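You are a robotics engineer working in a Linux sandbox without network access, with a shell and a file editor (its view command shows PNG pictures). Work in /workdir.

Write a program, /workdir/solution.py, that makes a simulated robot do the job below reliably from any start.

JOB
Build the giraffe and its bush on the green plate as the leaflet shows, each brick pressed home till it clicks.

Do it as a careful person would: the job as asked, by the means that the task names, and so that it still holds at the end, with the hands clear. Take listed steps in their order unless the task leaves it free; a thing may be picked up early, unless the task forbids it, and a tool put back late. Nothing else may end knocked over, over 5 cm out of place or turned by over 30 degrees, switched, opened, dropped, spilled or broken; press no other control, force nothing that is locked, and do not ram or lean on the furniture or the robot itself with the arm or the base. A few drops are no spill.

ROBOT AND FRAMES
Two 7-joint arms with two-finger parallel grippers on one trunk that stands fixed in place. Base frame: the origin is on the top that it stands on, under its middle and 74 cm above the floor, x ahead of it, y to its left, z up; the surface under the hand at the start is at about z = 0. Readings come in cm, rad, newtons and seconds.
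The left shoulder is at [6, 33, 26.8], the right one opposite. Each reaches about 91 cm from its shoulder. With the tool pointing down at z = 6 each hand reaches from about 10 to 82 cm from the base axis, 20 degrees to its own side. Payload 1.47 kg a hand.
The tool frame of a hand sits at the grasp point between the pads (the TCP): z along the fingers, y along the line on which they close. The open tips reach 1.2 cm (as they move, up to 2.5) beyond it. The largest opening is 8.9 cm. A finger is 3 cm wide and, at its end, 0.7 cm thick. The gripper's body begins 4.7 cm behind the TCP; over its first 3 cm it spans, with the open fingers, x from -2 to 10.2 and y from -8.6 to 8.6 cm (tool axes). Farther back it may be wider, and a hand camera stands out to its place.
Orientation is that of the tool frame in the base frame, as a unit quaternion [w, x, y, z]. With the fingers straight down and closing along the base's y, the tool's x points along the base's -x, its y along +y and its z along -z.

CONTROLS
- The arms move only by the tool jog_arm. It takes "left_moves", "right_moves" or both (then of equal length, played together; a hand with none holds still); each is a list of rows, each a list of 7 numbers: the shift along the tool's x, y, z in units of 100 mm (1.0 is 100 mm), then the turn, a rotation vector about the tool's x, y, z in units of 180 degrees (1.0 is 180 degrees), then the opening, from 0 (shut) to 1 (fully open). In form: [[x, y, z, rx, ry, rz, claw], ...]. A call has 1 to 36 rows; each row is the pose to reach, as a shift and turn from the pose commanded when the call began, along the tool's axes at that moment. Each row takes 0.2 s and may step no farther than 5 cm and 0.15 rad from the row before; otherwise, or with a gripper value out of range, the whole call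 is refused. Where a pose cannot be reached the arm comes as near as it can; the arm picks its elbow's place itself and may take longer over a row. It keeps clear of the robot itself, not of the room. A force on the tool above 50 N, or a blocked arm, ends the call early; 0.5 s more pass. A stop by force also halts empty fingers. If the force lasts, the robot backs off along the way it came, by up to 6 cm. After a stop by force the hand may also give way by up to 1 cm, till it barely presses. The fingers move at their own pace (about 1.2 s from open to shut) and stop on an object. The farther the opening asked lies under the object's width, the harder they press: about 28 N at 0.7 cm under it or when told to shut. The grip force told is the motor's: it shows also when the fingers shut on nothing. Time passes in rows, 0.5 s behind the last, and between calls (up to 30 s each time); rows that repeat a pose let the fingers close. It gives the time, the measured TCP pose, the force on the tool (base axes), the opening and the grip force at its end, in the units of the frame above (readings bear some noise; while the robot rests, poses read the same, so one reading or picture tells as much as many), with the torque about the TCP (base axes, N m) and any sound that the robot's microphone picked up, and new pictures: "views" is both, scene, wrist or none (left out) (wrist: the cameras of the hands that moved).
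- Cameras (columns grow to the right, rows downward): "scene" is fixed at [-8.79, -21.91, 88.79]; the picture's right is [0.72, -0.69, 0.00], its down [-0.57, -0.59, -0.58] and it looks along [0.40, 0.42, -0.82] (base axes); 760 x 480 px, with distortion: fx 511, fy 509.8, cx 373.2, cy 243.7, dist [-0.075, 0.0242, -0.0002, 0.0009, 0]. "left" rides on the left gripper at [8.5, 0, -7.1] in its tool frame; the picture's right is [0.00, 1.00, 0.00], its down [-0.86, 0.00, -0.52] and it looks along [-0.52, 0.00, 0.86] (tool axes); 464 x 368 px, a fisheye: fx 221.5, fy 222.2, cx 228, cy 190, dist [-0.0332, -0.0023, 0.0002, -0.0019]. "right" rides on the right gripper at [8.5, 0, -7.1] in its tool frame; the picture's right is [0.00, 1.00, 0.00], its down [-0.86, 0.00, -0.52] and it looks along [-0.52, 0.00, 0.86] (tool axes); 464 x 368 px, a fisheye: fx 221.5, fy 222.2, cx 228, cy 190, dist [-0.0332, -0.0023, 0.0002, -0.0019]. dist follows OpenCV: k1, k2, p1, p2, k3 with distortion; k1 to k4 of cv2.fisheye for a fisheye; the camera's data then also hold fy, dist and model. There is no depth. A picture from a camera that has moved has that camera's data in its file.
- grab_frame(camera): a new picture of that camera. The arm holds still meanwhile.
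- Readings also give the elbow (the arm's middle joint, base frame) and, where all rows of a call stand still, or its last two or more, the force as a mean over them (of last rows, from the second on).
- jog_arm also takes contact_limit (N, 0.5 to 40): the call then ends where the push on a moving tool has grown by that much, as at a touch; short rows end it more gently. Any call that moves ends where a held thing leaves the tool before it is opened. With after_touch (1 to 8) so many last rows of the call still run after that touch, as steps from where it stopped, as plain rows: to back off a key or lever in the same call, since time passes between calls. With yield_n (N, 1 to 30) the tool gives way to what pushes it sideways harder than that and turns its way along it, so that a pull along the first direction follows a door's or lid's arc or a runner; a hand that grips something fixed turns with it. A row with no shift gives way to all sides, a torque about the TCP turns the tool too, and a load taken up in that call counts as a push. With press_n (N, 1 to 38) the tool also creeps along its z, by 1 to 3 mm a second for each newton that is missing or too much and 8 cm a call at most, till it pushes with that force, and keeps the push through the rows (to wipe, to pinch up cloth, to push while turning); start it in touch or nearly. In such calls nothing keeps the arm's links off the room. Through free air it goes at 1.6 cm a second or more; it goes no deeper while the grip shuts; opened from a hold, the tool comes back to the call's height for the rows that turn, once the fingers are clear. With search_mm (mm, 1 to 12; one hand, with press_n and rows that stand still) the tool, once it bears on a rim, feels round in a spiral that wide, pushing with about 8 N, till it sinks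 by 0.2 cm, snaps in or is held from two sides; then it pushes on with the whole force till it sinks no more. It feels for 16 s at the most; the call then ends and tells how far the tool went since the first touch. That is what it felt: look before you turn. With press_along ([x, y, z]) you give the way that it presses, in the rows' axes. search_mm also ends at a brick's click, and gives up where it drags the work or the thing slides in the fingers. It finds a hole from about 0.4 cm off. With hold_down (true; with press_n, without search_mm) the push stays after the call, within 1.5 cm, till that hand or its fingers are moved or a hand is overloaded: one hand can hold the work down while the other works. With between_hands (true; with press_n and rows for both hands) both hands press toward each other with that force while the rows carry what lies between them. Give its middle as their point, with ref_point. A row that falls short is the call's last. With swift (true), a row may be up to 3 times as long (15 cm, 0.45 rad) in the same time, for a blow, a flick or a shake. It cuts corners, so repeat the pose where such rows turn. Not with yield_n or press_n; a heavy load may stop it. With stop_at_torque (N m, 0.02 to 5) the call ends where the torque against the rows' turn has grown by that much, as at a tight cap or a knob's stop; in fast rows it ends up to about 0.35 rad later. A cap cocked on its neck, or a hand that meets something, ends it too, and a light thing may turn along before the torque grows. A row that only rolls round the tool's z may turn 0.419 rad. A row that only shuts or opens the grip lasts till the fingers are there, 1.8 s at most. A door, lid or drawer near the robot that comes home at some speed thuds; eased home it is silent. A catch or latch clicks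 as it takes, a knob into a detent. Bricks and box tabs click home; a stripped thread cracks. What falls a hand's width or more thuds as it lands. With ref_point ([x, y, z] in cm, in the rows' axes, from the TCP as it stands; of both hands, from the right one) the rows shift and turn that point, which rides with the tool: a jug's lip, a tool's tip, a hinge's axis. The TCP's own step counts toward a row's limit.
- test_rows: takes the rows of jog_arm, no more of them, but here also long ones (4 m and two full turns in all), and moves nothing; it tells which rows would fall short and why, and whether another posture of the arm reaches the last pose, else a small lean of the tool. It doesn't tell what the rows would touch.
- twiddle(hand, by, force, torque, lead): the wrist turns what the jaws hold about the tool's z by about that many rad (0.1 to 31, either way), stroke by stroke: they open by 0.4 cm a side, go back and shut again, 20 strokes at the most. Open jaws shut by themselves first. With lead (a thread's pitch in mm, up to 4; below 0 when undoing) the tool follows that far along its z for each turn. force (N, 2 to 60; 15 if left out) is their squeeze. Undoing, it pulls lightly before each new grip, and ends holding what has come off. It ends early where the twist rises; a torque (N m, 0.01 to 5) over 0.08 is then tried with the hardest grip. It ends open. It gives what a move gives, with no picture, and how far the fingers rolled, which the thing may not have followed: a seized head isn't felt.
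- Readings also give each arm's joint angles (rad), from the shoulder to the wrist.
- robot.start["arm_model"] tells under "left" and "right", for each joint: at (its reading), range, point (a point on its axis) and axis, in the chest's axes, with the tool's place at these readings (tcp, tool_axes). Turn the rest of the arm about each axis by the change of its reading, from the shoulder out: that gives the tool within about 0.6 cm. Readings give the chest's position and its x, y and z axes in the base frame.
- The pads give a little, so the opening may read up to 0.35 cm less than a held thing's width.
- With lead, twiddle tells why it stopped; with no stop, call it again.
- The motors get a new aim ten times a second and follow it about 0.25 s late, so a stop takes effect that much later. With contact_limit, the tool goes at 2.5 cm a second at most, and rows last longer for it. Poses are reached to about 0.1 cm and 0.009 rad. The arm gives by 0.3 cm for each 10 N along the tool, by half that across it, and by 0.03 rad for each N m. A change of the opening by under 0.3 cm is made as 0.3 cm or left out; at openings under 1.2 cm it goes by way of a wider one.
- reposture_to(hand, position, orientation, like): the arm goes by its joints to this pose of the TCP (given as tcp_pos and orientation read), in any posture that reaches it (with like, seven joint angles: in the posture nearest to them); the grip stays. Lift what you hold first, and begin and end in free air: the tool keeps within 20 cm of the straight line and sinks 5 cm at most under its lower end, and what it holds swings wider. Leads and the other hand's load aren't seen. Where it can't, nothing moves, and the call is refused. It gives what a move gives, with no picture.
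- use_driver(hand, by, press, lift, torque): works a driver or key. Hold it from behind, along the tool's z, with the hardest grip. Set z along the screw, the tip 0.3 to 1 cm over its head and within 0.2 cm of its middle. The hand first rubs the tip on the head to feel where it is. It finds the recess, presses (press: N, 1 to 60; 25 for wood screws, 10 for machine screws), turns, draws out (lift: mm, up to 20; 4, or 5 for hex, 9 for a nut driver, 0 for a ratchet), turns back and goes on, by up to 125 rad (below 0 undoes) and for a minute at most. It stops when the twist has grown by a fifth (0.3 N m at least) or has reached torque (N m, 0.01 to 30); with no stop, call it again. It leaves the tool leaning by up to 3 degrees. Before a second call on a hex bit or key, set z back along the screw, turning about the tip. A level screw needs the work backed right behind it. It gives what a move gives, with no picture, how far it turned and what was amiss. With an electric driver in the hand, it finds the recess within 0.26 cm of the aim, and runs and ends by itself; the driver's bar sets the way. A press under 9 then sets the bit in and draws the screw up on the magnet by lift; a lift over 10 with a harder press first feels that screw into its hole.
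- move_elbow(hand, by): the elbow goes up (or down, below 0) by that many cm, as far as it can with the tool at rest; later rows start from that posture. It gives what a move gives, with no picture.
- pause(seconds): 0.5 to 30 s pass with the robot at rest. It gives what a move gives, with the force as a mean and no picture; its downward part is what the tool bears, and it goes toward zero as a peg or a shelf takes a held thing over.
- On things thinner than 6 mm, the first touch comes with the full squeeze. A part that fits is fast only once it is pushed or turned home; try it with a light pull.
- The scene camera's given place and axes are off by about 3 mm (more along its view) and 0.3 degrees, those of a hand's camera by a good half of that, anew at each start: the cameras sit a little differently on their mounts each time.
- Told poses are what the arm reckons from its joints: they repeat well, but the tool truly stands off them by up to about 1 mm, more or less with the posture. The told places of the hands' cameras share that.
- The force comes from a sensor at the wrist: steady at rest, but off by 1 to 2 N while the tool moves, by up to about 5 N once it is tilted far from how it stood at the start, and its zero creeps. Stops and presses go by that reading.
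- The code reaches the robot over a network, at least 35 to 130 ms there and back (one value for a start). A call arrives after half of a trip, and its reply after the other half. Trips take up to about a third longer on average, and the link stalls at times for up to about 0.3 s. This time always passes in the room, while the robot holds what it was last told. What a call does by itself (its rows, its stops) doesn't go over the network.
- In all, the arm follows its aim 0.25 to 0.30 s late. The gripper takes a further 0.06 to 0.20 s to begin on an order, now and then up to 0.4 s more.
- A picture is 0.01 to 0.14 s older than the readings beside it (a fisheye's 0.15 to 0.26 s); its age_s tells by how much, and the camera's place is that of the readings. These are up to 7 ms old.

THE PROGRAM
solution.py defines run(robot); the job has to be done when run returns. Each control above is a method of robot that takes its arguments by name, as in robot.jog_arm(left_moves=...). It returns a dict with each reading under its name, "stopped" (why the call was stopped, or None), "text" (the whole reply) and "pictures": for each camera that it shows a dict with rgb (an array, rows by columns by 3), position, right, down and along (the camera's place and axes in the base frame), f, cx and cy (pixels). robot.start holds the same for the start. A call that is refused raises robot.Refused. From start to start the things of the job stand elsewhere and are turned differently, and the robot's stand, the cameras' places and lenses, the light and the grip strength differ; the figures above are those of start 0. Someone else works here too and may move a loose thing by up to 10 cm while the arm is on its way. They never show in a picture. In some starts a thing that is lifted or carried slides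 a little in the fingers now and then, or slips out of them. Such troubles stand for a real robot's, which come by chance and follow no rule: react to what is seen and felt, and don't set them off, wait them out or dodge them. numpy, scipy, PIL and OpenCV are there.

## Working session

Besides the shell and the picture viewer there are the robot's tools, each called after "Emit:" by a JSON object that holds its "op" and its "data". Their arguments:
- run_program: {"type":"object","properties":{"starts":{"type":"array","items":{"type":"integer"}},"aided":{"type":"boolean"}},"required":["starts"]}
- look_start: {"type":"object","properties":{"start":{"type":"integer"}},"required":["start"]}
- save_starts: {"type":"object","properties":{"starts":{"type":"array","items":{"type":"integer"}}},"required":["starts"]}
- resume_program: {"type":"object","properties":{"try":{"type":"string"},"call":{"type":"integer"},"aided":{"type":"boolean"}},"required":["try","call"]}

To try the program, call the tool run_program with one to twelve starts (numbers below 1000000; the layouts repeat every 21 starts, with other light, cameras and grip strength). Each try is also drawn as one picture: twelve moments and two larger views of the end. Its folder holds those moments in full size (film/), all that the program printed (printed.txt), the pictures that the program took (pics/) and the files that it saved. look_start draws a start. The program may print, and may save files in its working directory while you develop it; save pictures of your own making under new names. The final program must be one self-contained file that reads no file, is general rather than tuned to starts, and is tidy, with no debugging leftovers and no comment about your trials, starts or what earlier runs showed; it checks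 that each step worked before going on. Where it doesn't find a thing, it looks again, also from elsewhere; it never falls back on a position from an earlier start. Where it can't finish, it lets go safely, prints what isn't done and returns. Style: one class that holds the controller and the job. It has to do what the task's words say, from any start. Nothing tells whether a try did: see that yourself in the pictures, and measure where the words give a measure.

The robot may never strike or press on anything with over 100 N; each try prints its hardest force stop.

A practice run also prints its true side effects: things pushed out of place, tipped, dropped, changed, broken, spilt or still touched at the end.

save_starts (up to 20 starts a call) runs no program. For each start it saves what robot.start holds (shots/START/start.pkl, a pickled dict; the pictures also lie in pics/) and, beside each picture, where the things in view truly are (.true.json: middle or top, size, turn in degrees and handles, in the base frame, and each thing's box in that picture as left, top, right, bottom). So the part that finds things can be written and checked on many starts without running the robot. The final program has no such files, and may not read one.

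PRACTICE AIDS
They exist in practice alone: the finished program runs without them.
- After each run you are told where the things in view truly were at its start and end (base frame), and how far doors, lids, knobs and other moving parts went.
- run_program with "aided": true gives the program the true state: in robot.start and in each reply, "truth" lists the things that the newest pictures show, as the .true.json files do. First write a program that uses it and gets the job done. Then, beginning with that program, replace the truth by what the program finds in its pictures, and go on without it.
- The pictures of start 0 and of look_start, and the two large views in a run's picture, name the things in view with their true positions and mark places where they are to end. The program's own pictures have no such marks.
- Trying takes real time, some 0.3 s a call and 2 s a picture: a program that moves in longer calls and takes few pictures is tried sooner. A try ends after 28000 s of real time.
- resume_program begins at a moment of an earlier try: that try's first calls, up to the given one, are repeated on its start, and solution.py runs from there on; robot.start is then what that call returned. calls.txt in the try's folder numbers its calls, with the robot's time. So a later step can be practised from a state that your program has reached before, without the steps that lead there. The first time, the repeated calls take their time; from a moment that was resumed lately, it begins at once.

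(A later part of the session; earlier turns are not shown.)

```bash
cd /workdir && cat src/60_job.py
```

```text
    # ----------------------------------------------------------------- looking

    def look(self):
        """Takes in the working hand's picture; gives the model's fit in it, or None."""
        view = self.view(self.hand)
        scene = self.without(view, [(self.held.shape, view.tool @ self.held.pose)] if self.held else [])
        fit = self.find_model(scene)
        if fit and (self.plate is None or self.range(view, fit.pose) < 1.5 * view.eye[2, 3] + 4):
            self.plate = self.flat(fit.pose)
        if not self.held:
            self.note_bricks(scene)
        return fit

    def survey(self):
        """Looks over the whole table with both hands, from elsewhere than last time, and finds all things anew."""
        replies, radius = [], SURVEY_RADII[self.surveys % len(SURVEY_RADII)]
        self.surveys += 1
        for hand in sorted(SIDES, key=lambda hand: SIDES[hand] * self.tool(hand)[1, 3]):
            self.gaps[hand] = FULL_GAP
            stance = self.present_stance(hand)
            for bearing in (-1.0, -0.4, 0.3, 1.0):
                goal = np.array([radius, bearing * SIDES[hand], SURVEY_HEIGHT, 0, 0, 0])
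                risen = np.r_[stance[:2], max(stance[2], SURVEY_HEIGHT), stance[3:]]
                self.move(hand, self.sweep(hand, [stance, risen, goal]), picture=True)
                replies.append((hand, self.reply))
                stance = self.present_stance(hand)
            self.move(hand, self.straight(self.tool(hand), self.parking(hand), 3.5))
            if self.surveys == 1:
                self.calibrate(hand, [reply for _, reply in replies[-4:]])
        views = [self.make_view(reply, hand) for hand, reply in replies]
        self.bricks, self.visited, self.leaflet = [], [], self.find_leaflet(views)
        fits = [(fit.score - 0.01 * self.range(view, fit.pose), fit.pose)
                for view, fit in zip(views, map(self.find_model, views)) if fit]
        if not fits or self.leaflet is None:
            raise RuntimeError("the plate or the leaflet is not to be seen")
        self.plate = self.flat(max(fits, key=lambda fit: fit[0])[1])
        if not self.built:
            self.plate = max(self.plate, self.spun(self.plate, np.pi), key=lambda plate: min(
                np.linalg.norm(self.carry(plate, [3.2, 1.6, 0]) - shoulder) for shoulder in SHOULDERS.values()))
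        self.hand = min(SIDES, key=lambda hand: np.linalg.norm(self.plate[:3, 3] - SHOULDERS[hand]))
        for view in views:
            self.note_bricks(view)
        places = [brick.pose[:2, 3] for brick in self.bricks if brick.seen > 1]
        self.table = np.vstack([self.table, *places, self.carry(self.plate, self.shapes["plate"].corners)[:, :2]])

    def look_at(self, place, heights):
        """Looks at a place from the first of these heights over it to which a hand finds a way; gives the model's fit."""
        hands = sorted(SIDES, key=lambda hand: np.linalg.norm(place - SHOULDERS[hand]) - 15 * (hand == self.hand))
        for hand, height, twist in product([self.hand] if self.held else hands, heights, (0, 1.2, -1.2, 2.3, -2.3)):
            radius, bearing = self.stance(hand, self.pose(place))[:2]
            goal = self.stance_pose(hand, np.clip(radius, 22, 62), bearing, min(place[2] + height, 36), twist)
            if self.strain(hand, goal) < np.inf and self.travel(hand, goal):
                return self.look()
        return None

    def look_for_model(self):
        """Finds the model in the hand's picture or, failing that, from high above."""
        if self.look() is None and self.look_at(self.plate[:3, 3], (SURVEY_HEIGHT,)) is None:
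            self.leaflet = None
            raise RuntimeError("the plate is not where it was")

    def search(self, kind):
        """Looks, pausing after each look, wherever a missing brick may be: where it fell, round the model, everywhere."""
        for _ in range(2):
            if kind in self.upset:
                around = self.ring(self.plate[:3, 3], 10, 4)[:, :3]
                for place in [self.upset[kind], *around]:
                    self.look_at(place, (24, 30, 35))
                    yield True
            self.upset.setdefault(kind, self.plate[:3, 3])
            self.survey()
            yield True

    def find_bricks(self, colour, shape, count=1):
        """The loose bricks of a kind, the surest first; while there are too few, looks closer and then farther."""
        search = self.search((colour, shape.name))
        while True:
            alike = sorted((brick for brick in self.bricks if brick.colour == colour),
                           key=lambda brick: -brick.merit - 9 * brick.trusted)
            doubtful = [brick for brick in alike if (brick.range > 26 or brick.trusted and brick.seen < 2)
                        and all(np.linalg.norm(brick.pose[:3, 3] - place) > 2 for place in self.visited)]
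            fitting = [brick for brick in alike if brick.shape.kind is shape
                       and (brick.seen > 1 if brick.trusted else all(brick is not other for other in doubtful))]
            if len(fitting) >= count:
                return fitting
            if (colour, shape.name) in self.upset:
                doubtful = [brick for brick in doubtful if not brick.trusted or brick.seen < 2]
            if doubtful and len(self.visited) < 20:
                brick = min(doubtful, key=lambda brick: brick.merit - (brick.shape.kind is shape))
                self.visited.append(brick.pose[:3, 3])
                self.look_at(brick.pose[:3, 3], (30,) if brick.trusted and brick.seen < 2 else (12, 20, 30))
            elif not next(search, False):
                return fitting

    def fit_held(self, view):
        """Measures where between the pads the brick sits, and how far it has slid down in them.

        A picture that shows it less well than an earlier one changes nothing.
        """
        held, fits = self.held, []
        turn = self.pose(-held.pose[:3, 3]) @ held.pose
        spread = [0.2, 0.03, 2e-3, 1e-3, 1e-3, 0.1 if held.shape.name == "2x2 round" else 1e-3]
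        for slid in (0,) if held.felt else (0, 0.25, 0.5, 0.75):
            fit = self.fit(view, view.tool @ self.pose(held.pose[:3, 3] + [0, 0, slid]),
                           lambda pose: self.visible_edges(view, pose, [(held.shape, turn)], [], view.clear), spread)
            pose = np.linalg.inv(view.tool) @ fit.pose @ turn
            fits.append((fit.score + 0.06 * (slid == 0) - 0.4 * abs(pose[0, 3] - held.pose[0, 3]), pose))
        score, pose = max(fits, key=lambda fit: fit[0])
        if score > held.score - 0.1:
            held.score, held.pose = max(score, held.score), pose
        if score < (0.15 if held.score > 0.45 else 0.33) or held.pose[2, 3] > self.reach(held.shape) + LAYER - 0.45:
            raise RuntimeError("the brick has slid in the fingers")

    # ------------------------------------------------------ taking and placing

    def approach(self, plan):
        """Brings a hand over the move that plan gives, till a picture from near by confirms it; gives it, or None."""
        confirmed = 0
        for _ in range(20):
            move = plan()
            if move is None:
                break
            self.use(move.hand)
            self.gaps[self.hand] = move.gap
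            shift, turn = map(np.linalg.norm, self.between(self.tool(), self.raised(move.pose, PICK_HOVER)))
            fresh = move.brick.clock >= self.reply["clock"]
            confirmed += fresh and move.brick.range < 25
            if fresh and shift < 2.5 and turn < 0.3:
                return move
            if self.hover(self.hand, move.pose, PICK_HOVER):
                if fresh and confirmed > 2 and shift < 12:
                    return move
                self.look()
                if move.brick.clock < self.reply["clock"] and any(brick is move.brick for brick in self.bricks):
                    self.failed.append((self.hand, move.pose))
                    move.brick.seen = 1
        return None

    def relocate(self, move):
        """Carries or slides a brick to somewhere handier."""
        if move.slide is None:
            self.take(move)
            self.set_down()
        else:
            self.handled, self.visited = (move.brick.colour, move.brick.shape.name), []
            self.drag(move)
            move.brick.pose = move.slide @ move.brick.pose
            self.forget([move.brick])
            self.upset[self.handled] = move.brick.pose[:3, 3]
            self.look()

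    def fetch(self, slot):
        """Gets a brick for the slot into a hand, held so that it can go there."""
        for detours in range(8):
            self.gather()
            move = self.approach(lambda: self.plan_grasp(slot, self.find_bricks(slot.colour, slot.shape), detours))
            if move is None:
                break
            if move.seat is not None:
                self.take(move)
                return
            self.relocate(move)
        self.failed = []
        raise RuntimeError(f"no {slot.colour} {slot.shape.name} brick is to be found or got at")

    def off_their_feet(self, colour, shape):
        """Those of the bricks of a kind that are still needed which do not stand upright on the table."""
        count = sum(slot.colour == colour and slot.shape is shape for slot in self.slots[len(self.built):])
        return [brick for brick in self.find_bricks(colour, shape, count)[:count] if brick.shape is not shape]

    def gather(self):
        """Finds the bricks that may have fallen and stands them on their feet again."""
        for colour, name in list(self.upset):
            fallen = []

            def plan():
                fallen[:] = self.off_their_feet(colour, self.shapes[name])
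                return self.plan_move(fallen)

            for move in islice(iter(lambda: self.approach(plan), None), 8):
                self.relocate(move)
            if not fallen:
                del self.upset[colour, name]
        doubted = [brick for brick in self.bricks if not brick.trusted and all(brick.colour != kind[0] for kind in self.upset)]
        for brick in doubted:
            brick.trusted, brick.seen, brick.clock = True, 2 if brick.merit > 1.7 else 1, -1
        self.forget([brick for brick in doubted if brick.shape is not brick.shape.kind])

    def hemmed_in(self):
        """The loose bricks that the growing model will put out of reach before their turn comes."""
        for brick in self.bricks:
            turn = max((step for step, slot in enumerate(self.slots)
                        if slot.colour == brick.colour and slot.shape is brick.shape), default=0)
            if turn > len(self.built) and brick.trusted and brick.seen > 1 and np.linalg.norm((brick.pose - self.plate)[:3, 3]) < 17:
                if len(list(islice(self.rough_grasps([brick], turn), 5))) < 5:
                    yield brick

    def clear_site(self):
        """Moves such bricks away while there is room to take them."""
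        def plan():
            return min(self.rough_grasps(list(self.hemmed_in())), default=None, key=lambda grasp: grasp.cost)

        for move in islice(iter(lambda: self.approach(plan), None), 3):
            self.relocate(move)

    def take(self, grasp):
        """Goes down to a brick, grips it and lifts it."""
        brick, self.handled = grasp.brick, (grasp.brick.colour, grasp.brick.shape.name)
        self.visited = []
        self.failed.append((self.hand, grasp.pose))
        self.go(self.raised(grasp.pose, 2.4), 1.5)
        self.go(grasp.pose, 0.5, contact_limit=8)
        self.forget([brick])
        gap, width = self.set_gap(0), 2 * brick.shape.half.min()
        if gap < width - 0.45 or (gap > width + 0.12 and grasp.seat is not None):
            self.set_gap(grasp.gap)
            raise RuntimeError("the fingers did not close on the brick's sides")
        hold = np.linalg.inv(self.tool()) @ grasp.pose @ grasp.hold
        if grasp.seat is not None:
            hold = self.pose([hold[0, 3], 0, hold[2, 3]], Rotation.from_matrix(grasp.hold[:3, :3]).as_rotvec())
        self.held = Record(colour=brick.colour, shape=brick.shape, pose=hold, origin=grasp.pose, score=0, felt=False)
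        self.go(self.raised(self.tool(), PICK_HOVER))
        self.failed.pop()

    def let_go(self, gap, rise=PICK_HOVER):
        """Opens the fingers and rises, ending with a picture."""
        self.held = None
        self.set_gap(min(gap, FULL_GAP))
        self.go(self.raised(self.tool(), rise), 1.5, picture=True)

    def set_down(self):
        """Puts the held brick on a free spot or, failing that, back where it was."""
        held, gap, spots = self.held, self.reply[self.hand + "_finger_gap"], list(islice(self.free_spots(), 40))
        for spot in chain(islice(filter(self.is_handy, spots), 6), spots[:12], [held.origin]):
            if self.hover(self.hand, spot, PICK_HOVER, picture=False):
                self.go(self.raised(spot, 1.4))
                self.jog(self.hand, self.straight(self.tool(), self.raised(spot, -0.4), 0.15), contact_limit=4)
                pose = self.flat(spot @ held.pose)
                if (held.colour, held.shape.name) in self.upset:
                    self.upset[held.colour, held.shape.name] = pose[:3, 3]
                else:
                    self.bricks.append(Record(colour=held.colour, shape=held.shape, pose=pose, merit=0, seen=2,
                                              trusted=True, range=99, clock=-1))
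                self.let_go(gap + 1.5)
                self.look()
                return
        raise RuntimeError("there is no free spot to set the brick down")

    def drag(self, move):
        """Slides a thing over the table, with the shut finger tips pressed on it."""
        self.failed.append((self.hand, move.pose))
        self.go(self.raised(move.pose, 2.4), 1.5)
        self.go(self.raised(move.pose, 0.5), 0.5, contact_limit=6)
        start, push = self.tool(), DRAG_FORCE + self.reply[self.hand + "_force"][2]
        self.jog(self.hand, [start] * 6 + self.straight(start, move.slide @ start, 0.7),
                 press_n=float(np.clip(push, 2, 12)), press_along=[*map(float, -start[2, :3])])
        self.aims[self.hand] = self.tool()
        self.go(self.raised(self.tool(), 1.5), 0.75)
        self.let_go(4.0, PICK_HOVER - 1.5)

    def aim(self, place):
        """The tool pose that seats the held brick at a place on the plate, from one picture of both."""
        self.fit_held(self.view(self.hand))
        fit = self.look()
        if fit is None:
            return None
        return self.pose(self.carry(fit.pose, place[:3, 3]), [0, 0, self.yaw(fit.pose @ place)]) @ np.linalg.inv(self.held.pose)

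    def hover_over(self, slot):
        """Brings the held brick over its slot, wherever the plate is now; gives the place and the seat."""
        for _ in range(5):
            seat = next((seat for seat in self.seats(self.hand, slot, self.held.pose)
                         if self.hover(self.hand, seat.tool, PLACE_HOVER)), None)
            if seat is None:
                raise RuntimeError("the brick cannot go to its place as it is held")
            tool = self.aim(seat.place)
            if tool is None:
                if self.look_at(self.plate[:3, 3], (SURVEY_HEIGHT,)) is None:
                    self.leaflet = None
                    break
            elif np.linalg.norm(tool[:3, 3] - seat.tool[:3, 3]) < 1.2:
                return seat.place, tool
        raise RuntimeError("the plate is not where it was")

    def aside(self, slot):
        """A small shift away from the bricks that stand beside a slot."""
        away = np.zeros(3)
        for other in self.built:
            apart = slot.place[:3, 3] - other.place[:3, 3]
            if abs(apart[2]) < 0.5 and np.linalg.norm(apart) < 2.1 * slot.shape.half[0]:
                away += apart / np.linalg.norm(apart)
        return self.pose(self.plate[:3, :3] @ away * 0.25)

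    def line_up(self, place, seat):
        """Corrects by sight, just over the studs, till the brick stands true over its place; gives the seat, or None."""
        for _ in range(4):
            self.go(self.raised(seat, PLACE_NEAR), 0.5, picture=True)
            last, seat = seat, self.aim(place)
            shift, turn = self.between(last, last if seat is None else seat)
            if seat is None or np.linalg.norm(shift) > 0.8:
                break
            if np.linalg.norm(shift[:2]) < 0.15 and np.linalg.norm(turn) < 0.015:
                return seat
        return None

    def inward(self, tool):
        """The level direction from a tool pose to the working hand's shoulder."""
        return np.r_[(SHOULDERS[self.hand] - tool[:3, 3])[:2] / self.stance(self.hand, tool)[0], 0]

    def touch(self, level):
        """Comes down from free air to about that tool pose; gives the height at which it meets something."""
        self.rest = np.array(self.reply[self.hand + "_force"])
        for heights in ((0.35, 0.1, -0.12), (-0.24,), (-0.36,), (-0.5,), (-0.7,)):
            self.jog(self.hand, [self.raised(level, height) for height in heights])
            if self.load()[2] > 1.6:
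                return self.tool()[2, 3]
        raise RuntimeError("there is nothing where the hand is to press")

    def rub(self, level):
        """Rubs the brick lightly to and fro on the studs, so that it drops into their lead-in."""
        depths = np.linspace(0.04, 0.22, len(RUB))
        lean = ARM_LEAN * self.inward(level) - [0, 0, 1]
        self.jog(self.hand, [self.raised(level, 0.2)] * 2 + [self.pose(depth * lean) @ level @ self.pose([*shift, 0])
                                                            for shift, depth in zip(RUB, depths)])

    def press(self, least, most, floor):
        """Presses straight down till the force is at its most; gives how far the hand sank.

        The least force will do once it has clicked and the tool has sunk to floor.
        The arm gives outward under the push, so each step leans inward and also
        yields to the sideways force that is left. At the end the push is taken off.
        """
        hand, clicks, start = self.hand, self.clicks, self.tool()
        self.trace = []
        for _ in range(16):
            force, off = self.load(), (self.tool() - start)[:3, 3]
            self.trace.append((*force, *off, self.clicks - clicks))
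            home = self.clicks > clicks and self.tool()[2, 3] < floor
            if force[2] > (least if home else most) or off[2] < -0.8:
                break
            depth = 0.25 if force[2] < (least if home else most) - 5 else 0.12
            step = np.r_[0.012 * force[:2] - 0.6 * off[:2], -depth] + ARM_LEAN * depth * self.inward(start)
            self.jog(hand, self.straight(self.aims[hand], self.pose(step) @ self.aims[hand], 0.14))
        self.jog(hand, self.straight(self.aims[hand], self.tool(), 0.5))
        return start[2, 3] - self.tool()[2, 3]

    def tamp(self, slot):
        """Lets go of a brick that has found the studs and presses all over it with the finger tips; gives how far it sank."""
        grip, clicks, sunk = self.tool(), self.clicks, {}
        self.let_go(2 * slot.shape.half[1] + 0.8, 3.0)
        middle = slot.shape.studs.mean(0) if slot.shape.form == "slope" else self.within(slot.place, self.support(slot))
        spots = [[*middle[:2], LAYER + STUD_HEIGHT]]
        if slot.shape.name == "2x6":
            spots = [[x * PITCH, 0, LAYER + STUD_HEIGHT] for x in (0, -2, 2)]
        if slot.shape.name == "2x3 slope":
            spots.append([PAD, 0, LAYER - (LAYER - LIP) / 4])
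        reach = self.tip(self.set_gap(0))
        for force in TAMP_FORCES:
            for number, spot in enumerate(spots):
                level = grip.copy()
                level[:3, 3] = self.carry(self.plate @ slot.place, np.add(spot, [0, 0, reach + 0.2]))
                self.go(self.raised(level, 0.8), 1.0)
                self.touch(level)
                sunk[number] = sunk.get(number, 0) + self.press(FIRM_FORCE + 5, force, level[2, 3] - 0.15)
                self.go(self.raised(level, 1.6))
            if self.clicks > clicks:
                break
        self.set_gap(2 * slot.shape.half[1] + 0.8)
        return max(sunk.values())

    def find_studs(self, place, seat):
        """Sets the held brick into the lead-in of its studs; gives the tool's height on top of them.

        A first touch beside the place tells how high the brick stands on top of the studs,
        and with that how deep it sits in the fingers. Where it cannot be lined up after a
        touch, it has caught already and the model follows it.
        """
        seat = self.line_up(place, seat)
        if seat is None:
            raise RuntimeError("the brick does not come to stand over its place")
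        top = self.touch(self.pose(self.plate[:3, 1] * 0.22 + [0, 0, ON_STUDS]) @ seat)
        lower, self.held.felt = np.clip(top - seat[2, 3] - ON_STUDS, -0.4, 0.4), True
        if lower < -0.1 and self.press(5, FIRM_FORCE, top - 0.15) > 0.17:
            return top + 0.12
        contact = self.tool()
        if abs(lower) > 0.08:
            self.held.pose, self.held.score = self.pose([-0.6 * lower, 0, lower]) @ self.held.pose, 0.0
            seat = self.line_up(place, seat @ self.pose([0.6 * lower, 0, -lower]))
        for offset in SEARCH:
            if seat is None:
                self.go(self.raised(contact, 0.4), 0.5)
                self.touch(contact)
                return top
            self.rub(self.pose([0, 0, top - seat[2, 3]]) @ seat @ self.pose([*self.bias[self.hand] + offset, 0]))
            contact = self.tool()
            if contact[2, 3] < top - 0.05:
                self.press(FIRM_FORCE if len(self.held.shape.studs) > 1 else 5, HELD_FORCE, top - TRAVEL)
                if self.tool()[2, 3] < top - 0.15 or len(self.held.shape.studs) > 4:
                    self.bias[self.hand] = np.clip(self.bias[self.hand] + 0.6 * offset, -0.12, 0.12)
                    return top
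            top = max(top, contact[2, 3])
            seat = self.line_up(place, seat)
        raise RuntimeError("the brick does not find the studs")

    def holds_fast(self, grip):
        """Grips a brick on the model again and pulls lightly; whether the model comes up with it."""
        self.go(self.raised(grip, 3.0))
        self.go(grip, 0.5, contact_limit=8)
        self.set_gap(0)
        self.go(self.raised(grip, 0.8), 0.4, picture=True)
        view = self.view(self.hand)
        resting, lifted = (self.model_fit(view, self.pose([0, 0, height]) @ self.plate, (4, 2.5, 1.5)) for height in (0, 0.75))
        if lifted.score > resting.score:
            self.go(self.raised(grip, 0.05), 0.4)
        return lifted.score > resting.score

    def place(self, slot):
        """Presses the held brick home in its slot."""
        place, seat = self.hover_over(slot)
        aside, clicks, gap = self.aside(slot), self.clicks, 2 * slot.shape.half[1] + 0.8
        above, near = aside @ self.raised(seat, PLACE_HOVER - 0.5), aside @ self.raised(seat, PLACE_NEAR)
        self.move(self.hand, self.straight(self.tool(), above, 1) + self.straight(above, near, 0.5), contact_limit=6)
        top = self.find_studs(place, seat)
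        if self.clicks == clicks:
            self.press(HELD_FORCE)
        held, grip = self.held, self.tool()
        if self.clicks == clicks and top - grip[2, 3] + self.tamp(slot) < 0.3 and self.clicks == clicks:
            if not self.holds_fast(grip):
                self.held = held
                raise RuntimeError("the brick does not go home")
        self.built.append(slot)
        self.handled = None
        self.let_go(gap, PLACE_HOVER + 1 if self.held else 4.0)
        self.look()

    def is_workable(self, plate, margin):
        """Whether one hand or the other can bring every brick that is left to its slot on a plate at that pose."""
        points, boxes = self.obstacles(steps=-1), self.hand_boxes(4.0)
        for slot in self.slots[len(self.built):]:
            place, twins = plate @ slot.place, max(2, slot.shape.twins)
            seats = [self.pose(place[:3, 3] + [0, 0, 3.1]) @ self.attitude(self.yaw(place) + turn * 2 * np.pi / twins)
                     for turn in range(twins)]
            if min(self.stance(hand, place)[0] for hand in SIDES) < 21.7 + margin or not any(
                    self.strain(hand, seat) < 5 and self.clearance([seat], boxes, points) > 0.3
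                    for hand, seat in product(SIDES, seats)):
                return False
        return True

    def plate_slides(self):
        """Slides of the plate, the shortest first, over free table to where it can be built on."""
        points, shape = self.obstacles(steps=-1), self.shapes["plate"]
        shifts = sorted((np.array([x, y, 0]) for x, y in product(np.arange(-15.0, 15.1, 1.5), repeat=2)), key=np.linalg.norm)
        for need, shift in product((1.5, 0.3), shifts[1:]):
            way = [self.pose(share * shift) @ self.plate for share in (1, 0.8, 0.6, 0.4, 0.2)]
            if (self.is_inside(way[0][:3, 3]) and self.room(shape, way[0], points) > need
                    and all(self.room(shape, plate, points) > 0.1 for plate in way[1:]) and self.is_workable(way[0], 1.3)):
                yield self.pose(shift)

    def plate_drags(self):
        """The ways to slide the plate there by its free studs."""
        spots = self.carry(self.plate, [[x, y, PLATE + STUD_HEIGHT] for x in (-4.8, -2.4, 0, 2.4, 4.8) for y in (-3.2, 0, 3.2)])
        for slide in islice(self.plate_slides(), 5):
            yield from self.drags(spots, slide, self.obstacles(), self.obstacles(steps=-1))

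    def shift_plate(self):
        """Slides the plate to where the hands can build on it."""
        for move in islice(self.plate_drags(), 4):
            self.use(move.hand)
            self.gaps[self.hand], plate = 0.0, self.plate
            if self.hover(self.hand, move.pose, PICK_HOVER):
                self.look_for_model()
                if np.abs(self.plate - plate).max() < 0.8:
                    self.drag(move)
                    self.plate = move.slide @ self.plate
                    self.look_for_model()
                return

    # ----------------------------------------------------------------- the job

    def recover(self, setbacks):
        """After a setback: rises, puts down what the hand still holds and looks again."""
        hand, tool = self.hand, self.tool()
        if self.handled:
            self.upset[self.handled], self.handled = tool[:3, 3] * [1, 1, 0], None
        if not self.held and self.gaps[hand] == 0:
            self.set_gap(3.0)
        self.aims[hand] = tool
        rise = np.clip(SURVEY_HEIGHT - tool[2, 3], 0, PICK_HOVER)
        self.jog(hand, self.straight(tool, self.raised(tool, rise), 1.5))
        self.aims[hand] = self.tool()
        self.look()
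        if self.held:
            self.set_down()
        if setbacks % 4 == 0:
            self.survey()

    def build_next(self):
        """Does the leaflet's next step."""
        if self.leaflet is None or self.plate is None:
            self.survey()
        self.gather()
        for _ in range(3):
            if not self.is_workable(self.plate, 0.0):
                self.shift_plate()
        self.clear_site()
        slot = self.slots[len(self.built)]
        self.fetch(slot)
        self.place(slot)

    def inspect(self):
        """Checks from above that the model stands as it was built."""
        if self.built and self.look_at(self.plate[:3, 3], (SURVEY_HEIGHT + 3,)) is None:
            raise RuntimeError("the model does not look as it should")

    def attempt(self, *actions):
        """Does one thing after another; False, with the reason printed, where one of them fails."""
        try:
            for action in actions:
                action()
        except (RuntimeError, self.robot.Refused) as setback:
            print(f"Setback with {len(self.built)} bricks built: {setback}")
            return False
        return True

    def run(self):
        setbacks = 0
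        while len(self.built) < len(self.slots) and setbacks < MAX_SETBACKS:
            recovery = [lambda: self.recover(setbacks)] if setbacks else []
            setbacks = 0 if self.attempt(*recovery, self.build_next) else setbacks + 1
        if setbacks:
            self.attempt(lambda: self.recover(1))
        self.attempt(self.inspect)
        self.attempt(self.park)
        for number, slot in list(enumerate(self.slots, 1))[len(self.built):]:
            print(f"Not built: brick {number}, the {slot.colour} {slot.shape.name}")
        if len(self.built) == len(self.slots):
            print("The giraffe and its bush are built.")


def run(robot):
    GiraffeBuilder(robot).run()
```

```bash
cd /workdir && cat src/40_motion.py && cat dev_tail.py && cat ed.py
```

```text
    # ------------------------------------------------------------------ moving

    def tool(self, hand=None):
        return self.told_tool(self.reply, hand or self.hand)

    def attitude(self, heading, pitch=0.0, roll=0.0):
        """Fingers down and the camera's side toward heading; pitch swings the fingers that way, roll to the left."""
        return self.pose(turn=Rotation.from_euler("ZYX", [heading, -pitch, np.pi + roll]).as_rotvec())

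    def stance(self, hand, pose):
        """A tool pose as seen from its shoulder: radius, bearing, height, twist of the wrist, pitch, roll."""
        x, y, z = pose[:3, 3] - SHOULDERS[hand]
        bearing = np.arctan2(y, x)
        return np.array([np.hypot(x, y), bearing, z, self.wrap(self.yaw(pose) - bearing),
                         np.arcsin(np.clip(pose[2, 0], -1, 1)), np.arctan2(-pose[2, 1], -pose[2, 2])])

    def stance_pose(self, hand, radius, bearing, height, twist=0.0, pitch=0.0, roll=0.0):
        place = SHOULDERS[hand] + [radius * np.cos(bearing), radius * np.sin(bearing), height]
        return self.pose(place) @ self.attitude(bearing + twist, pitch, roll)

    def present_stance(self, hand):
        """The hand's stance, with the twist counted the way round that the wrist has turned."""
        stance, wrist = self.stance(hand, self.tool(hand)), SIDES[hand] * self.reply[hand + "_joint angles"][6]
        stance[3] = wrist + self.wrap(stance[3] - wrist)
        return stance

    def sweep(self, hand, stances):
        """Poses, a row apart, that lead through these stances."""
        poses = []
        for a, b in zip(stances, stances[1:]):
            radius, bearing, height, twist, *lean = b - a
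            count = int(np.ceil(max(np.linalg.norm([radius, height, bearing * max(a[0], b[0])]) / 3.5,
                                    np.linalg.norm([bearing + twist, *lean]) / 0.125) - 0.02))
            poses += [self.stance_pose(hand, *a + (b - a) * step / count) for step in range(1, count + 1)]
        return poses or [self.stance_pose(hand, *stances[-1])]

    def straight(self, start, goal, step=2.0):
        """Poses, a row apart, along a straight way."""
        shift, turn = self.between(start, goal)
        count = int(max(np.linalg.norm(shift) / step, np.linalg.norm(turn) / 0.1)) + 1
        return [start @ self.pose(shift * row / count, turn * row / count) for row in range(1, count + 1)]

    def rows(self, hand, poses):
        claw = min(1.0, self.gaps[hand] / FULL_GAP)
        return {hand + "_moves": [[*map(float, np.r_[shift / 10, turn / np.pi]), float(claw)]
                                  for shift, turn in (self.between(self.aims[hand], pose) for pose in poses)]}

    def jog(self, hand, poses, **options):
        """One call that moves through poses, in touch with something or not."""
        self.reply = self.robot.jog_arm(**self.rows(hand, poses), **options)
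        self.aims[hand] = self.tool(hand) if self.reply["stopped"] else poses[-1]
        self.clicks += self.reply["text"].count("click")
        self.check_hold()

    def move(self, hand, poses, picture=False, **options):
        """Moves through free air and checks that the hand got there."""
        poses = list(poses) + [poses[-1]] * 2 * picture
        for first in range(0, len(poses), 36):
            part = poses[first:first + 36]
            if picture and first + 36 >= len(poses):
                options["views"] = "wrist"
            self.jog(hand, part, **options)
            shift, turn = self.between(part[-1], self.tool(hand))
            share = 0.25 if np.linalg.norm(shift) < 0.3 and np.linalg.norm(turn) < 0.02 else 1.0
            self.aims[hand] = part[-1] @ self.pose(share * shift, share * turn)
            if self.reply["stopped"] or np.linalg.norm(shift) > 0.7 or np.linalg.norm(turn) > 0.06:
                raise RuntimeError(f"the {hand} hand did not get through: {self.reply['stopped'] or 'out of reach'}")

    def load(self):
        """The force on the working hand, less what it read in free air."""
        return self.reply[self.hand + "_force"] - self.rest

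    def go(self, goal, step=2.0, **options):
        """Moves the working hand straight to goal."""
        self.move(self.hand, self.straight(self.aims[self.hand], goal, step), **options)

    def check_hold(self):
        if self.held and (self.reply[self.hand + "_finger_gap"] < 0.9 or "left the tool" in (self.reply["stopped"] or "")):
            self.held = None
            raise RuntimeError("the brick has slipped out of the fingers")

    def set_gap(self, gap):
        self.gaps[self.hand] = gap
        self.jog(self.hand, [self.aims[self.hand]] * 2)
        return self.reply[self.hand + "_finger_gap"]

    def view(self, hand):
        """What the hand's camera shows now."""
        if hand not in self.reply.get("pictures", {}):
            self.reply = {**self.reply, **self.robot.grab_frame(camera=hand)}
        return self.make_view(self.reply, hand)

    def obstacles(self, but=None, steps=None):
        """Points on all that a hand has to keep clear of, with the model as it is or after so many steps (-1: none)."""
        things = self.standing(steps) + [(brick.shape, brick.pose) for brick in self.bricks if brick is not but]
        points = [self.carry(pose, shape.skin) for shape, pose in things]
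        for foot, radius in ((SHOULDERS["left"], 7.7), (SHOULDERS["right"], 7.7), (np.zeros(3), 6.0)):
            points += [self.ring(foot + [0, 0, z], radius, 48 if z < 6 else 24)[:, :3] for z in range(1, 30, 2)]
        if self.leaflet is not None:
            ridge = [LEAFLET_RIDGE, 0, LEAFLET_HEIGHT]
            profile = np.vstack([np.linspace([-0.5, 0, 0], ridge, 20), np.linspace(ridge, [LEAFLET_DEPTH, 0, 0], 12)])
            across = np.linspace([0, -LEAFLET_WIDTH / 2 - 0.5, 0], [0, LEAFLET_WIDTH / 2 + 0.5, 0], 22)
            points.append(self.carry(self.leaflet, (profile[:, None] + across).reshape(-1, 3)))
        return np.vstack(points)

    def hand_boxes(self, gap, load=None):
        """The gripper's boxes, its body with a margin, and a box round the brick that it carries."""
        boxes = self.gripper_boxes(gap)
        boxes[8:] += [[-0.4] * 3, [0.4] * 3]
        if load is not None:
            corners = self.carry(load.pose, load.shape.corners)
            boxes = np.vstack([boxes, [[corners.min(0), corners.max(0)]]])
        return boxes

    def clearance(self, poses, boxes, points):
        """How near the hand comes, at any of these poses, to the points or the table."""
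        least, corners = 3.0, self.box_corners(boxes).reshape(-1, 3)
        low, high = corners.min(0) - least, corners.max(0) + least
        for pose in poses:
            local = self.within(pose, points)
            local = local[((local > low) & (local < high)).all(1)][:, None]
            apart = np.linalg.norm(np.maximum(np.maximum(boxes[:, 0] - local, local - boxes[:, 1]), 0), axis=2)
            least = min(apart.min(initial=least), self.carry(pose, corners)[:, 2].min())
            if least <= 0:
                break
        return least

    def reaches(self, hand, poses):
        """Whether the arm can follow these poses from where it is."""
        return "fall short" not in self.robot.test_rows(**self.rows(hand, poses))["text"]

    def route(self, hand, goal, inner, outer):
        """The lowest free way to goal that swings round the shoulder between two radii; None if there is none."""
        start, end = self.present_stance(hand), self.stance(hand, goal)
        points = self.obstacles()
        boxes = self.hand_boxes(max(self.gaps[hand], self.reply[hand + "_finger_gap"]), self.held)
        at_start, at_goal = (self.clearance([pose], boxes, points) for pose in (self.tool(hand), goal))
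        shift, turn = map(np.linalg.norm, self.between(self.tool(hand), goal))
        ways = [[start, end]] if shift < 3 and turn < 0.7 else []
        lowest = max(start[2], end[2])
        if np.linalg.norm(self.tool(hand)[:2, 3] - goal[:2, 3]) > 8:
            lowest = max(lowest, max(place[2, 3] + shape.top for shape, place in self.model()) + 4.5)
        for height in np.r_[np.arange(lowest, 33, 3.5), 37.0]:
            ways.append([start, *([np.clip(radius, inner, outer), bearing, height, twist, 0, 0]
                                  for radius, bearing, _, twist, *_ in (start, end)), end])
        for way in ways if at_goal > 0 else []:
            poses = self.sweep(hand, np.array(way))
            if self.clearance(poses, boxes, points) >= max(0.05, min(1.5, at_start - 0.2, at_goal - 0.2)):
                return poses[:-1] + [goal]
        return None

    def follow(self, hand, poses, then=(), picture=True):
        """Follows a way stretch by stretch, with the elbow kept up; False where the arm would fall short."""
        stops = [*range(len(poses) - 6, 0, -14)][::-1] + [len(poses)]
        for first, last in zip([0] + stops, stops):
            if abs(self.reply[hand + "_joint angles"][2]) > 0.3:
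                self.reply = self.robot.move_elbow(hand=hand, by=30)
                self.check_hold()
            final = last == len(poses)
            if not self.reaches(hand, poses[first:last] + list(then) * final):
                return False
            self.move(hand, poses[first:last], picture and final)
        return True

    def travel(self, hand, goal, then=(), picture=True):
        """Takes a hand to goal; False if it finds no way there, or could not go on from there to then."""
        self.use(hand)
        for inner, outer in ((24, 58), (18, 66), (34, 34)):
            way = self.route(hand, goal, inner, outer)
            if way and self.follow(hand, way, then, picture):
                return True
            if way and np.linalg.norm(self.between(self.tool(hand), goal)[0]) < 22 and inner == 24:
                break
        return False

    def hover(self, hand, pose, height, picture=True):
        """Takes a hand over a pose that it is to go down to; notes the pose if it is beyond reach."""
        arrived = self.travel(hand, self.raised(pose, height), [pose], picture)
        if not arrived:
            self.failed.append((hand, pose))
        return arrived

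    def parking(self, hand):
        return self.stance_pose(hand, 42, 1.45 * SIDES[hand], 37)

    def park(self):
        if not self.travel(self.hand, self.parking(self.hand), picture=False):
            raise RuntimeError(f"the {self.hand} hand finds no way aside")

    def use(self, hand):
        """Makes this the hand at work, with the other one out of its way."""
        if hand != self.hand:
            self.park()
        self.hand = hand


# ======================= development instrumentation =======================
import pickle, time, traceback
np.set_printoptions(precision=2, suppress=True, linewidth=200)
_LOG = []; _OUT = []; _CAP = [2300, 16]
def _say(*a): _OUT.append(' '.join(str(x) for x in a))
def _nm(s): return s.name if s is s.kind else s.name + '/%d' % [x is s for x in s.kind.fallen].index(True)
class _Robot:
    def __init__(s, r): s.r = r; s.start = r.start; s.Refused = r.Refused; s.n = 0; s.B = None
    def __getattr__(s, name):
        def call(**kw):
            s.n += 1
            if s.B.reply['clock'] > _CAP[0] or sum(l.startswith('!!') for l in _OUT) > _CAP[1]: raise SystemError('dev cap')
            try: out = getattr(s.r, name)(**kw)
            except s.r.Refused as e: _say('  REFUSED', name, e); raise
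            B = s.B
            if name == 'test_rows':
                if 'fall short' in out['text']: _say('  test:', out['text'][:150].replace('\n', ' | '))
                return out
            _LOG.append(dict(out, n=s.n, call=name, state=dict(hand=B.hand, plate=B.plate, built=len(B.built), leaflet=B.leaflet,
                        upset=dict(B.upset), visited=list(B.visited), failed=list(B.failed), table=B.table, held=B.held and (B.held.colour, _nm(B.held.shape), B.held.pose), mounts={h: m.copy() for h, m in B.mounts.items()},
                        bricks=[dict(vars(b), shape=_nm(b.shape)) for b in B.bricks])))
            extra = [l for l in out['text'].split('\n') if not l.startswith(('left_', 'right_', 'chest', 'clock', 'head', 'left joints', 'right joints')) and 'picture' not in l]
            h = B.hand or 'left'
            if out.get('stopped') or any('heard' in l and 'click' not in l for l in extra): _say(f'  #{s.n} t{out["clock"]}', out.get('stopped') and out['stopped'][:110], [l for l in extra if 'heard' in l], np.array(out[h+'_tcp_pos']), 'F', out[h+'_force'], 'gap', out[h+'_finger_gap'])
            return out
        return call
def _wrap(name, before=None, after=None):
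    f = getattr(GiraffeBuilder, name, None)
    if f is None: return
    def g(self, *a, **k):
        t = before and before(self, *a, **k)
        if t: _say(t)
        try: r = f(self, *a, **k)
        except (RuntimeError, LookupError) as e:
            if not getattr(e, 'said', 0): e.said = 1; _say(f'!! #{self.robot.n} {name}: {e!r}')
            raise
        if after:
            t = after(self, r, *a, **k)
            if t: _say(t)
        return r
    setattr(GiraffeBuilder, name, g)
def _st(B, h, p): s = B.stance(h, p); return f'r{s[0]:.0f} psi{np.degrees(s[3]):.0f} p{np.degrees(s[4]):.0f}' + (f' roll{np.degrees(s[5]):.0f}' if abs(s[5]) > .1 else '')
def _aim(B, r, place):
    if r is None: return '  aim: no model'
    sh, tu = B.between(B.tool(), r)
    return f'  #{B.robot.n} aim {sh} {np.degrees(tu)} held {B.held.pose[:3,3]} {getattr(B, "_sc", None)}'
def _fit(B, r, *a): B._sc = (round(float(getattr(B.held, 'score', 0)), 2), r and round(float(r.score), 2))
_wrap('find_model', after=_fit)
_wrap('survey', after=lambda B, r, *a: f'#{B.robot.n} survey plate {B.plate[:2,3]} {np.degrees(B.yaw(B.plate)):.0f} leaflet {B.leaflet[:2,3]} ' + str(sorted((b.colour[0]+b.shape.name+('?' if b.seen < 2 else '')) for b in B.bricks)))
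_wrap('fetch', before=lambda B, s: f'#{B.robot.n} t{B.reply["clock"]} cpu{time.process_time():.0f} STEP {len(B.built)} {s.colour} {s.shape.name}')
def _mv(B, g): return f'{g.hand} {g.brick.colour[0]}{_nm(g.brick.shape)} {g.brick.pose[:3,3]} tilt{np.arccos(min(1,g.brick.pose[2,2])):.1f} m{g.brick.merit:.2f} rg{g.brick.range:.0f} {_st(B, g.hand, g.pose)} gap{g.gap:.1f} cost{g.cost:.1f} ' + (f'DRAG{g.slide[:2,3]}' if g.slide is not None else 'ROUGH ' + str(np.array(B.landing(g.brick.shape, g.hold))) if g.seat is None else _st(B, g.hand, g.seat))
_wrap('approach', after=lambda B, g, *a: g and f'  #{B.robot.n} move ' + _mv(B, g))
_wrap('hover', after=lambda B, r, h, p, *a, **k: not r and f'  #{B.robot.n} nohover {h} {_st(B, h, p)} {p[:3,3]}')
_wrap('gather', before=lambda B: B.upset and f'  #{B.robot.n} gather {B.upset}')
_wrap('off_their_feet', after=lambda B, r, c, s: f'  #{B.robot.n} strays ' + str([(_nm(b.shape), b.pose[:3,3].round(1), round(float(b.merit),2), int(b.range)) for b in B.bricks if b.colour == c and not b.trusted]).replace('array',''))
_wrap('holds_fast', after=lambda B, r, *a: f'  #{B.robot.n} holds_fast {r}')
_wrap('aim', after=_aim)
_wrap('press', after=lambda B, r, f: f'  #{B.robot.n} press {f} -> clk {B.trace[-1][-1]} sunk {r:.2f} Fz {np.array(B.trace)[:,2].round(0)} z {np.array(B.trace)[:,5]} last {np.array(B.trace[-1])[3:5]} lat {np.hypot(*np.array(B.trace)[:,:2].T).max():.1f}')
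_wrap('touch', after=lambda B, r, l: f'  #{B.robot.n} touch {r-l[2,3]:.2f} F {B.load()}')
_wrap('rub', after=lambda B, r, l: f'  #{B.robot.n} rub dz {(B.tool()-l)[2,3]:.2f} rad {-(B.tool()-l)[:3,3]@B.inward(l):.2f} tan {np.cross((B.tool()-l)[:3,3],B.inward(l))[2]:.2f} F {B.load()}')
_wrap('shift_plate', before=lambda B: f'  #{B.robot.n} shift_plate from {B.plate[:2,3]} {np.degrees(B.yaw(B.plate)):.0f}', after=lambda B, r: f'  #{B.robot.n} shifted to {B.plate[:2,3]} {np.degrees(B.yaw(B.plate)):.0f}')
_wrap('tamp', before=lambda B, *a: f'  #{B.robot.n} tamp')
_wrap('recover', before=lambda B, *a: f'  #{B.robot.n} RECOVER')
_wrap('look_at', before=lambda B, p, h: f'  #{B.robot.n} look_at {p} {h}')
for _n in ('drag', 'inspect', 'take', 'set_down', 'find_studs', 'place', 'hover_over', 'line_up', 'travel', 'move', 'find_bricks', 'fit_held', 'jog', 'look_for_model'): _wrap(_n)
_wrap('set_down', before=lambda B, *a: f'  #{B.robot.n} set_down')
def print(*a, _p=print):
    if not str(a[0]).startswith('Setback'): _p(*a)
def run(robot):
    R = _Robot(robot); B = R.B = GiraffeBuilder(R)
    try: globals().get('_experiment', GiraffeBuilder.run)(B)
    except Exception: _say(traceback.format_exc()[-400:])
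    _say(f'END built {len(B.built)} calls {R.n} t {B.reply["clock"]} cpu {time.process_time():.0f}')
    print(_OUT[-1], 'setbacks', sum(l.startswith('!!') for l in _OUT))
    open('trace.txt', 'w').write('\n'.join(_OUT) + '\n'); part = []; k = 0
    for r in _LOG + [None]:
        if r is None or sum(len(x.get('pictures', {})) for x in part) >= 55: pickle.dump(part, open(f'log{k:02d}.pkl', 'wb')); part = []; k += 1
        part.append(r)
import glob
def rep(a,b,n=1):
    hits=[f for f in glob.glob('/workdir/src/*.py') if a in open(f).read()]
    assert len(hits)==1,(hits,a[:70]); s=open(hits[0]).read(); assert n is None or s.count(a)==n,(s.count(a),a[:70]); open(hits[0],'w').write(s.replace(a,b))
def meth(name,new):
    import re
    for f in glob.glob('/workdir/src/*.py'):
        s=open(f).read(); m=re.search(r'(    @staticmethod\n)?    def '+name+r'\(.*?(?=\n    (?:@|def |# -)|\n\ndef |\Z)',s,re.S)
        if m: open(f,'w').write(s[:m.start()]+(new.strip('\n')+'\n' if new else '')+s[m.end()+(0 if new else 1):]); return
    raise KeyError(name)
```

```bash
cd /workdir && diff src_v4/60_job.py src/60_job.py | head -300; cat ts.py tc.py; cat tv.sh; ls runs | tail -20
```

```text
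32c32
<         self.bricks, self.leaflet = [], self.find_leaflet(views)
---
>         self.bricks, self.visited, self.leaflet = [], [], self.find_leaflet(views)
77c77
<         visited, search = [], self.search((colour, shape.name))
---
>         search = self.search((colour, shape.name))
82c82
<                         and all(np.linalg.norm(brick.pose[:3, 3] - place) > 2 for place in visited)]
---
>                         and all(np.linalg.norm(brick.pose[:3, 3] - place) > 2 for place in self.visited)]
87,89c87,89
<             if len(visited) >= 12 or (colour, shape.name) in self.upset:
<                 doubtful = [brick for brick in doubtful if not brick.trusted or brick.seen < 2][:12 - len(visited)]
<             if doubtful:
---
>             if (colour, shape.name) in self.upset:
>                 doubtful = [brick for brick in doubtful if not brick.trusted or brick.seen < 2]
>             if doubtful and len(self.visited) < 20:
91c91
<                 visited.append(brick.pose[:3, 3])
---
>                 self.visited.append(brick.pose[:3, 3])
93,95c93
<             elif next(search, False):
<                 visited = []
<             else:
---
>             elif not next(search, False):
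99,105c97,106
<         """Measures where between the pads the brick sits, and how far it has slid down in them."""
<         shape, last, fits = self.held.shape, self.held.pose, []
<         turn = self.pose(-last[:3, 3]) @ last
<         spread = [0.2, 0.03, 2e-3, 1e-3, 1e-3, 0.1 if shape.name == "2x2 round" else 1e-3]
<         for slid in (0,) if self.held.felt else (0, 0.25, 0.5, 0.75):
<             fit = self.fit(view, view.tool @ self.pose(last[:3, 3] + [0, 0, slid]),
<                            lambda pose: self.visible_edges(view, pose, [(shape, turn)], [], view.clear), spread)
---
>         """Measures where between the pads the brick sits, and how far it has slid down in them.
> 
>         A picture that shows it less well than an earlier one changes nothing.
>         """
>         held, fits = self.held, []
>         turn = self.pose(-held.pose[:3, 3]) @ held.pose
>         spread = [0.2, 0.03, 2e-3, 1e-3, 1e-3, 0.1 if held.shape.name == "2x2 round" else 1e-3]
>         for slid in (0,) if held.felt else (0, 0.25, 0.5, 0.75):
>             fit = self.fit(view, view.tool @ self.pose(held.pose[:3, 3] + [0, 0, slid]),
>                            lambda pose: self.visible_edges(view, pose, [(held.shape, turn)], [], view.clear), spread)
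107,110c108,112
<             fits.append((fit.score + 0.06 * (slid == 0) - 0.4 * abs(pose[0, 3] - last[0, 3]), pose))
<         score, self.held.pose = max(fits, key=lambda fit: fit[0])
<         self.held.score = score
<         if score < 0.33 or self.held.pose[2, 3] > self.reach(shape) + LAYER - 0.45:
---
>             fits.append((fit.score + 0.06 * (slid == 0) - 0.4 * abs(pose[0, 3] - held.pose[0, 3]), pose))
>         score, pose = max(fits, key=lambda fit: fit[0])
>         if score > held.score - 0.1:
>             held.score, held.pose = max(score, held.score), pose
>         if score < (0.15 if held.score > 0.45 else 0.33) or held.pose[2, 3] > self.reach(held.shape) + LAYER - 0.45:
116c118,119
<         """Brings a hand over the move that plan gives, till a picture from there confirms that move; gives it, or None."""
---
>         """Brings a hand over the move that plan gives, till a picture from near by confirms it; gives it, or None."""
>         confirmed = 0
123,124c126,129
<             shift, turn = self.between(self.tool(), self.raised(move.pose, PICK_HOVER))
<             if np.linalg.norm(shift) < 2.5 and np.linalg.norm(turn) < 0.3 and move.brick.clock >= self.reply["clock"]:
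---
>             shift, turn = map(np.linalg.norm, self.between(self.tool(), self.raised(move.pose, PICK_HOVER)))
>             fresh = move.brick.clock >= self.reply["clock"]
>             confirmed += fresh and move.brick.range < 25
>             if fresh and shift < 2.5 and turn < 0.3:
126a132,133
>                 if fresh and confirmed > 2 and shift < 12:
>                     return move
139c146
<             self.handled = move.brick.colour, move.brick.shape.name
---
>             self.handled, self.visited = (move.brick.colour, move.brick.shape.name), []
202a210
>         self.visited = []
214c222
<         self.held = Record(colour=brick.colour, shape=brick.shape, pose=hold, origin=grasp.pose, felt=False)
---
>         self.held = Record(colour=brick.colour, shape=brick.shape, pose=hold, origin=grasp.pose, score=0, felt=False)
288c296
<         """Corrects by sight, just over the studs, till the brick stands true over its place."""
---
>         """Corrects by sight, just over the studs, till the brick stands true over its place; gives the seat, or None."""
297c305
<         raise RuntimeError("the brick does not come to stand over its place")
---
>         return None
319,320c327,328
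<     def press(self, most):
<         """Presses straight down till it clicks or the force is at its most; gives how far the hand sank.
---
>     def press(self, least, most, floor):
>         """Presses straight down till the force is at its most; gives how far the hand sank.
321a330
>         The least force will do once it has clicked and the tool has sunk to floor.
330c339,340
<             if self.clicks > clicks or force[2] > most or off[2] < -0.8:
---
>             home = self.clicks > clicks and self.tool()[2, 3] < floor
>             if force[2] > (least if home else most) or off[2] < -0.8:
332c342
<             depth = 0.25 if force[2] < most - 5 else 0.12
---
>             depth = 0.25 if force[2] < (least if home else most) - 5 else 0.12
339,342c349
<         """Lets go of a brick that has found the studs and presses it with the finger tips over its supports.
< 
<         Gives how far it sank.
<         """
---
>         """Lets go of a brick that has found the studs and presses all over it with the finger tips; gives how far it sank."""
345c352,353
<         spots = [slot.shape.studs.mean(0) if slot.shape.form == "slope" else self.within(slot.place, self.support(slot))]
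---
>         middle = slot.shape.studs.mean(0) if slot.shape.form == "slope" else self.within(slot.place, self.support(slot))
>         spots = [[*middle[:2], LAYER + STUD_HEIGHT]]
347c355,357
<             spots = [[0, 0], [-2 * PITCH, 0], [2 * PITCH, 0]]
---
>             spots = [[x * PITCH, 0, LAYER + STUD_HEIGHT] for x in (0, -2, 2)]
>         if slot.shape.name == "2x3 slope":
>             spots.append([PAD, 0, LAYER - (LAYER - LIP) / 4])
349,350c359,360
<         for force, (number, spot) in product(TAMP_FORCES, enumerate(spots)):
<             if self.clicks == clicks:
---
>         for force in TAMP_FORCES:
>             for number, spot in enumerate(spots):
352c362
<                 level[:3, 3] = self.carry(self.plate @ slot.place, [*spot[:2], LAYER + STUD_HEIGHT + reach + 0.2])
---
>                 level[:3, 3] = self.carry(self.plate @ slot.place, np.add(spot, [0, 0, reach + 0.2]))
355,356c365,368
<                 sunk[number] = sunk.get(number, 0) + self.press(force)
<                 self.go(self.raised(level, 0.8))
---
>                 sunk[number] = sunk.get(number, 0) + self.press(FIRM_FORCE + 5, force, level[2, 3] - 0.15)
>                 self.go(self.raised(level, 1.6))
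>             if self.clicks > clicks:
>                 break
358c370
<         return max(sunk.values(), default=0.0)
---
>         return max(sunk.values())
363,364c375,377
<         A first touch beside the place tells how high the brick stands on top of
<         the studs, and with that how deep it sits in the fingers.
---
>         A first touch beside the place tells how high the brick stands on top of the studs,
>         and with that how deep it sits in the fingers. Where it cannot be lined up after a
>         touch, it has caught already and the model follows it.
366a380,381
>         if seat is None:
>             raise RuntimeError("the brick does not come to stand over its place")
368,369c383,386
<         self.held.felt = True
<         lower = np.clip(top - seat[2, 3] - ON_STUDS, -0.4, 0.4)
---
>         lower, self.held.felt = np.clip(top - seat[2, 3] - ON_STUDS, -0.4, 0.4), True
>         if lower < -0.1 and self.press(5, FIRM_FORCE, top - 0.15) > 0.17:
>             return top + 0.12
>         contact = self.tool()
371c388
<             self.held.pose = self.pose([-0.6 * lower, 0, lower]) @ self.held.pose
---
>             self.held.pose, self.held.score = self.pose([-0.6 * lower, 0, lower]) @ self.held.pose, 0.0
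374,375c391,393
<             self.rub(self.pose([0, 0, top - seat[2, 3]]) @ seat @ self.pose([*offset, 0]))
<             if self.tool()[2, 3] < top - 0.05:
---
>             if seat is None:
>                 self.go(self.raised(contact, 0.4), 0.5)
>                 self.touch(contact)
377c395,402
<             top = max(top, self.tool()[2, 3])
---
>             self.rub(self.pose([0, 0, top - seat[2, 3]]) @ seat @ self.pose([*self.bias[self.hand] + offset, 0]))
>             contact = self.tool()
>             if contact[2, 3] < top - 0.05:
>                 self.press(FIRM_FORCE if len(self.held.shape.studs) > 1 else 5, HELD_FORCE, top - TRAVEL)
>                 if self.tool()[2, 3] < top - 0.15 or len(self.held.shape.studs) > 4:
>                     self.bias[self.hand] = np.clip(self.bias[self.hand] + 0.6 * offset, -0.12, 0.12)
>                     return top
>             top = max(top, contact[2, 3])
import sys,re,glob
for f in sorted(glob.glob('runs/%s_*/trace.txt'%sys.argv[1])):
    out=[]
    for l in open(f):
        if ' STEP ' in l: out.append('|%s:'%l.split('STEP ')[1].split()[0])
        elif ' touch ' in l and ' F ' in l and 'stopped' not in l:
            t=float(l.split('touch ')[1].split()[0]); out.append('t%.0f'%(t*100) if abs(t)>0.12 else '')
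        elif ' rub ' in l: out.append('' if float(l.split('dz ')[1].split()[0])<-0.05 else 'r')
        elif ' press ' in l: m=re.search(r'press (\d+).*clk (\d+)\S* sunk (\S+)',l); out.append(('T' if int(m[1])>25 else '')+('%.0f'%(float(m[3])*100))+'c'*int(m[2])+' ')
        elif l.startswith('!!'): out.append('!')
    print(f.split('/')[1][9:],''.join(out).replace(' |','|'))
from h import *
for d in sorted(glob.glob('runs/%s_*'%sys.argv[1])):
    L=getlog(d); c=[0]*18; 
    for r in L: c[r['state']['built']]+=r['text'].count('click')
    print(d[14:],''.join(map(str,c)),end='; ')
#!/bin/sh
# compact trace view: tv.sh dir [width]
grep -v -e ' strays ' -e 'the force on the tool changed' -e ' set_down$' $1/trace.txt | sed -e 's/array//g; s/  */ /g; s/\[ /[/g' | cut -c1-${2:-150} | awk '{k=$0; gsub(/[#0-9.\-]+/,"",k); if(k==p){n++; if(n<2)print} else {if(n>=2)print "   ...x" n+1; n=0; print}; p=k}'
020_start3
020_start9
021_start10
021_start14
021_start17
021_start18
021_start20
021_start9
022_start105
022_start106
022_start107
022_start108
022_start109
022_start110
022_start111
022_start112
022_start113
022_start114
022_start115
022_start116
```

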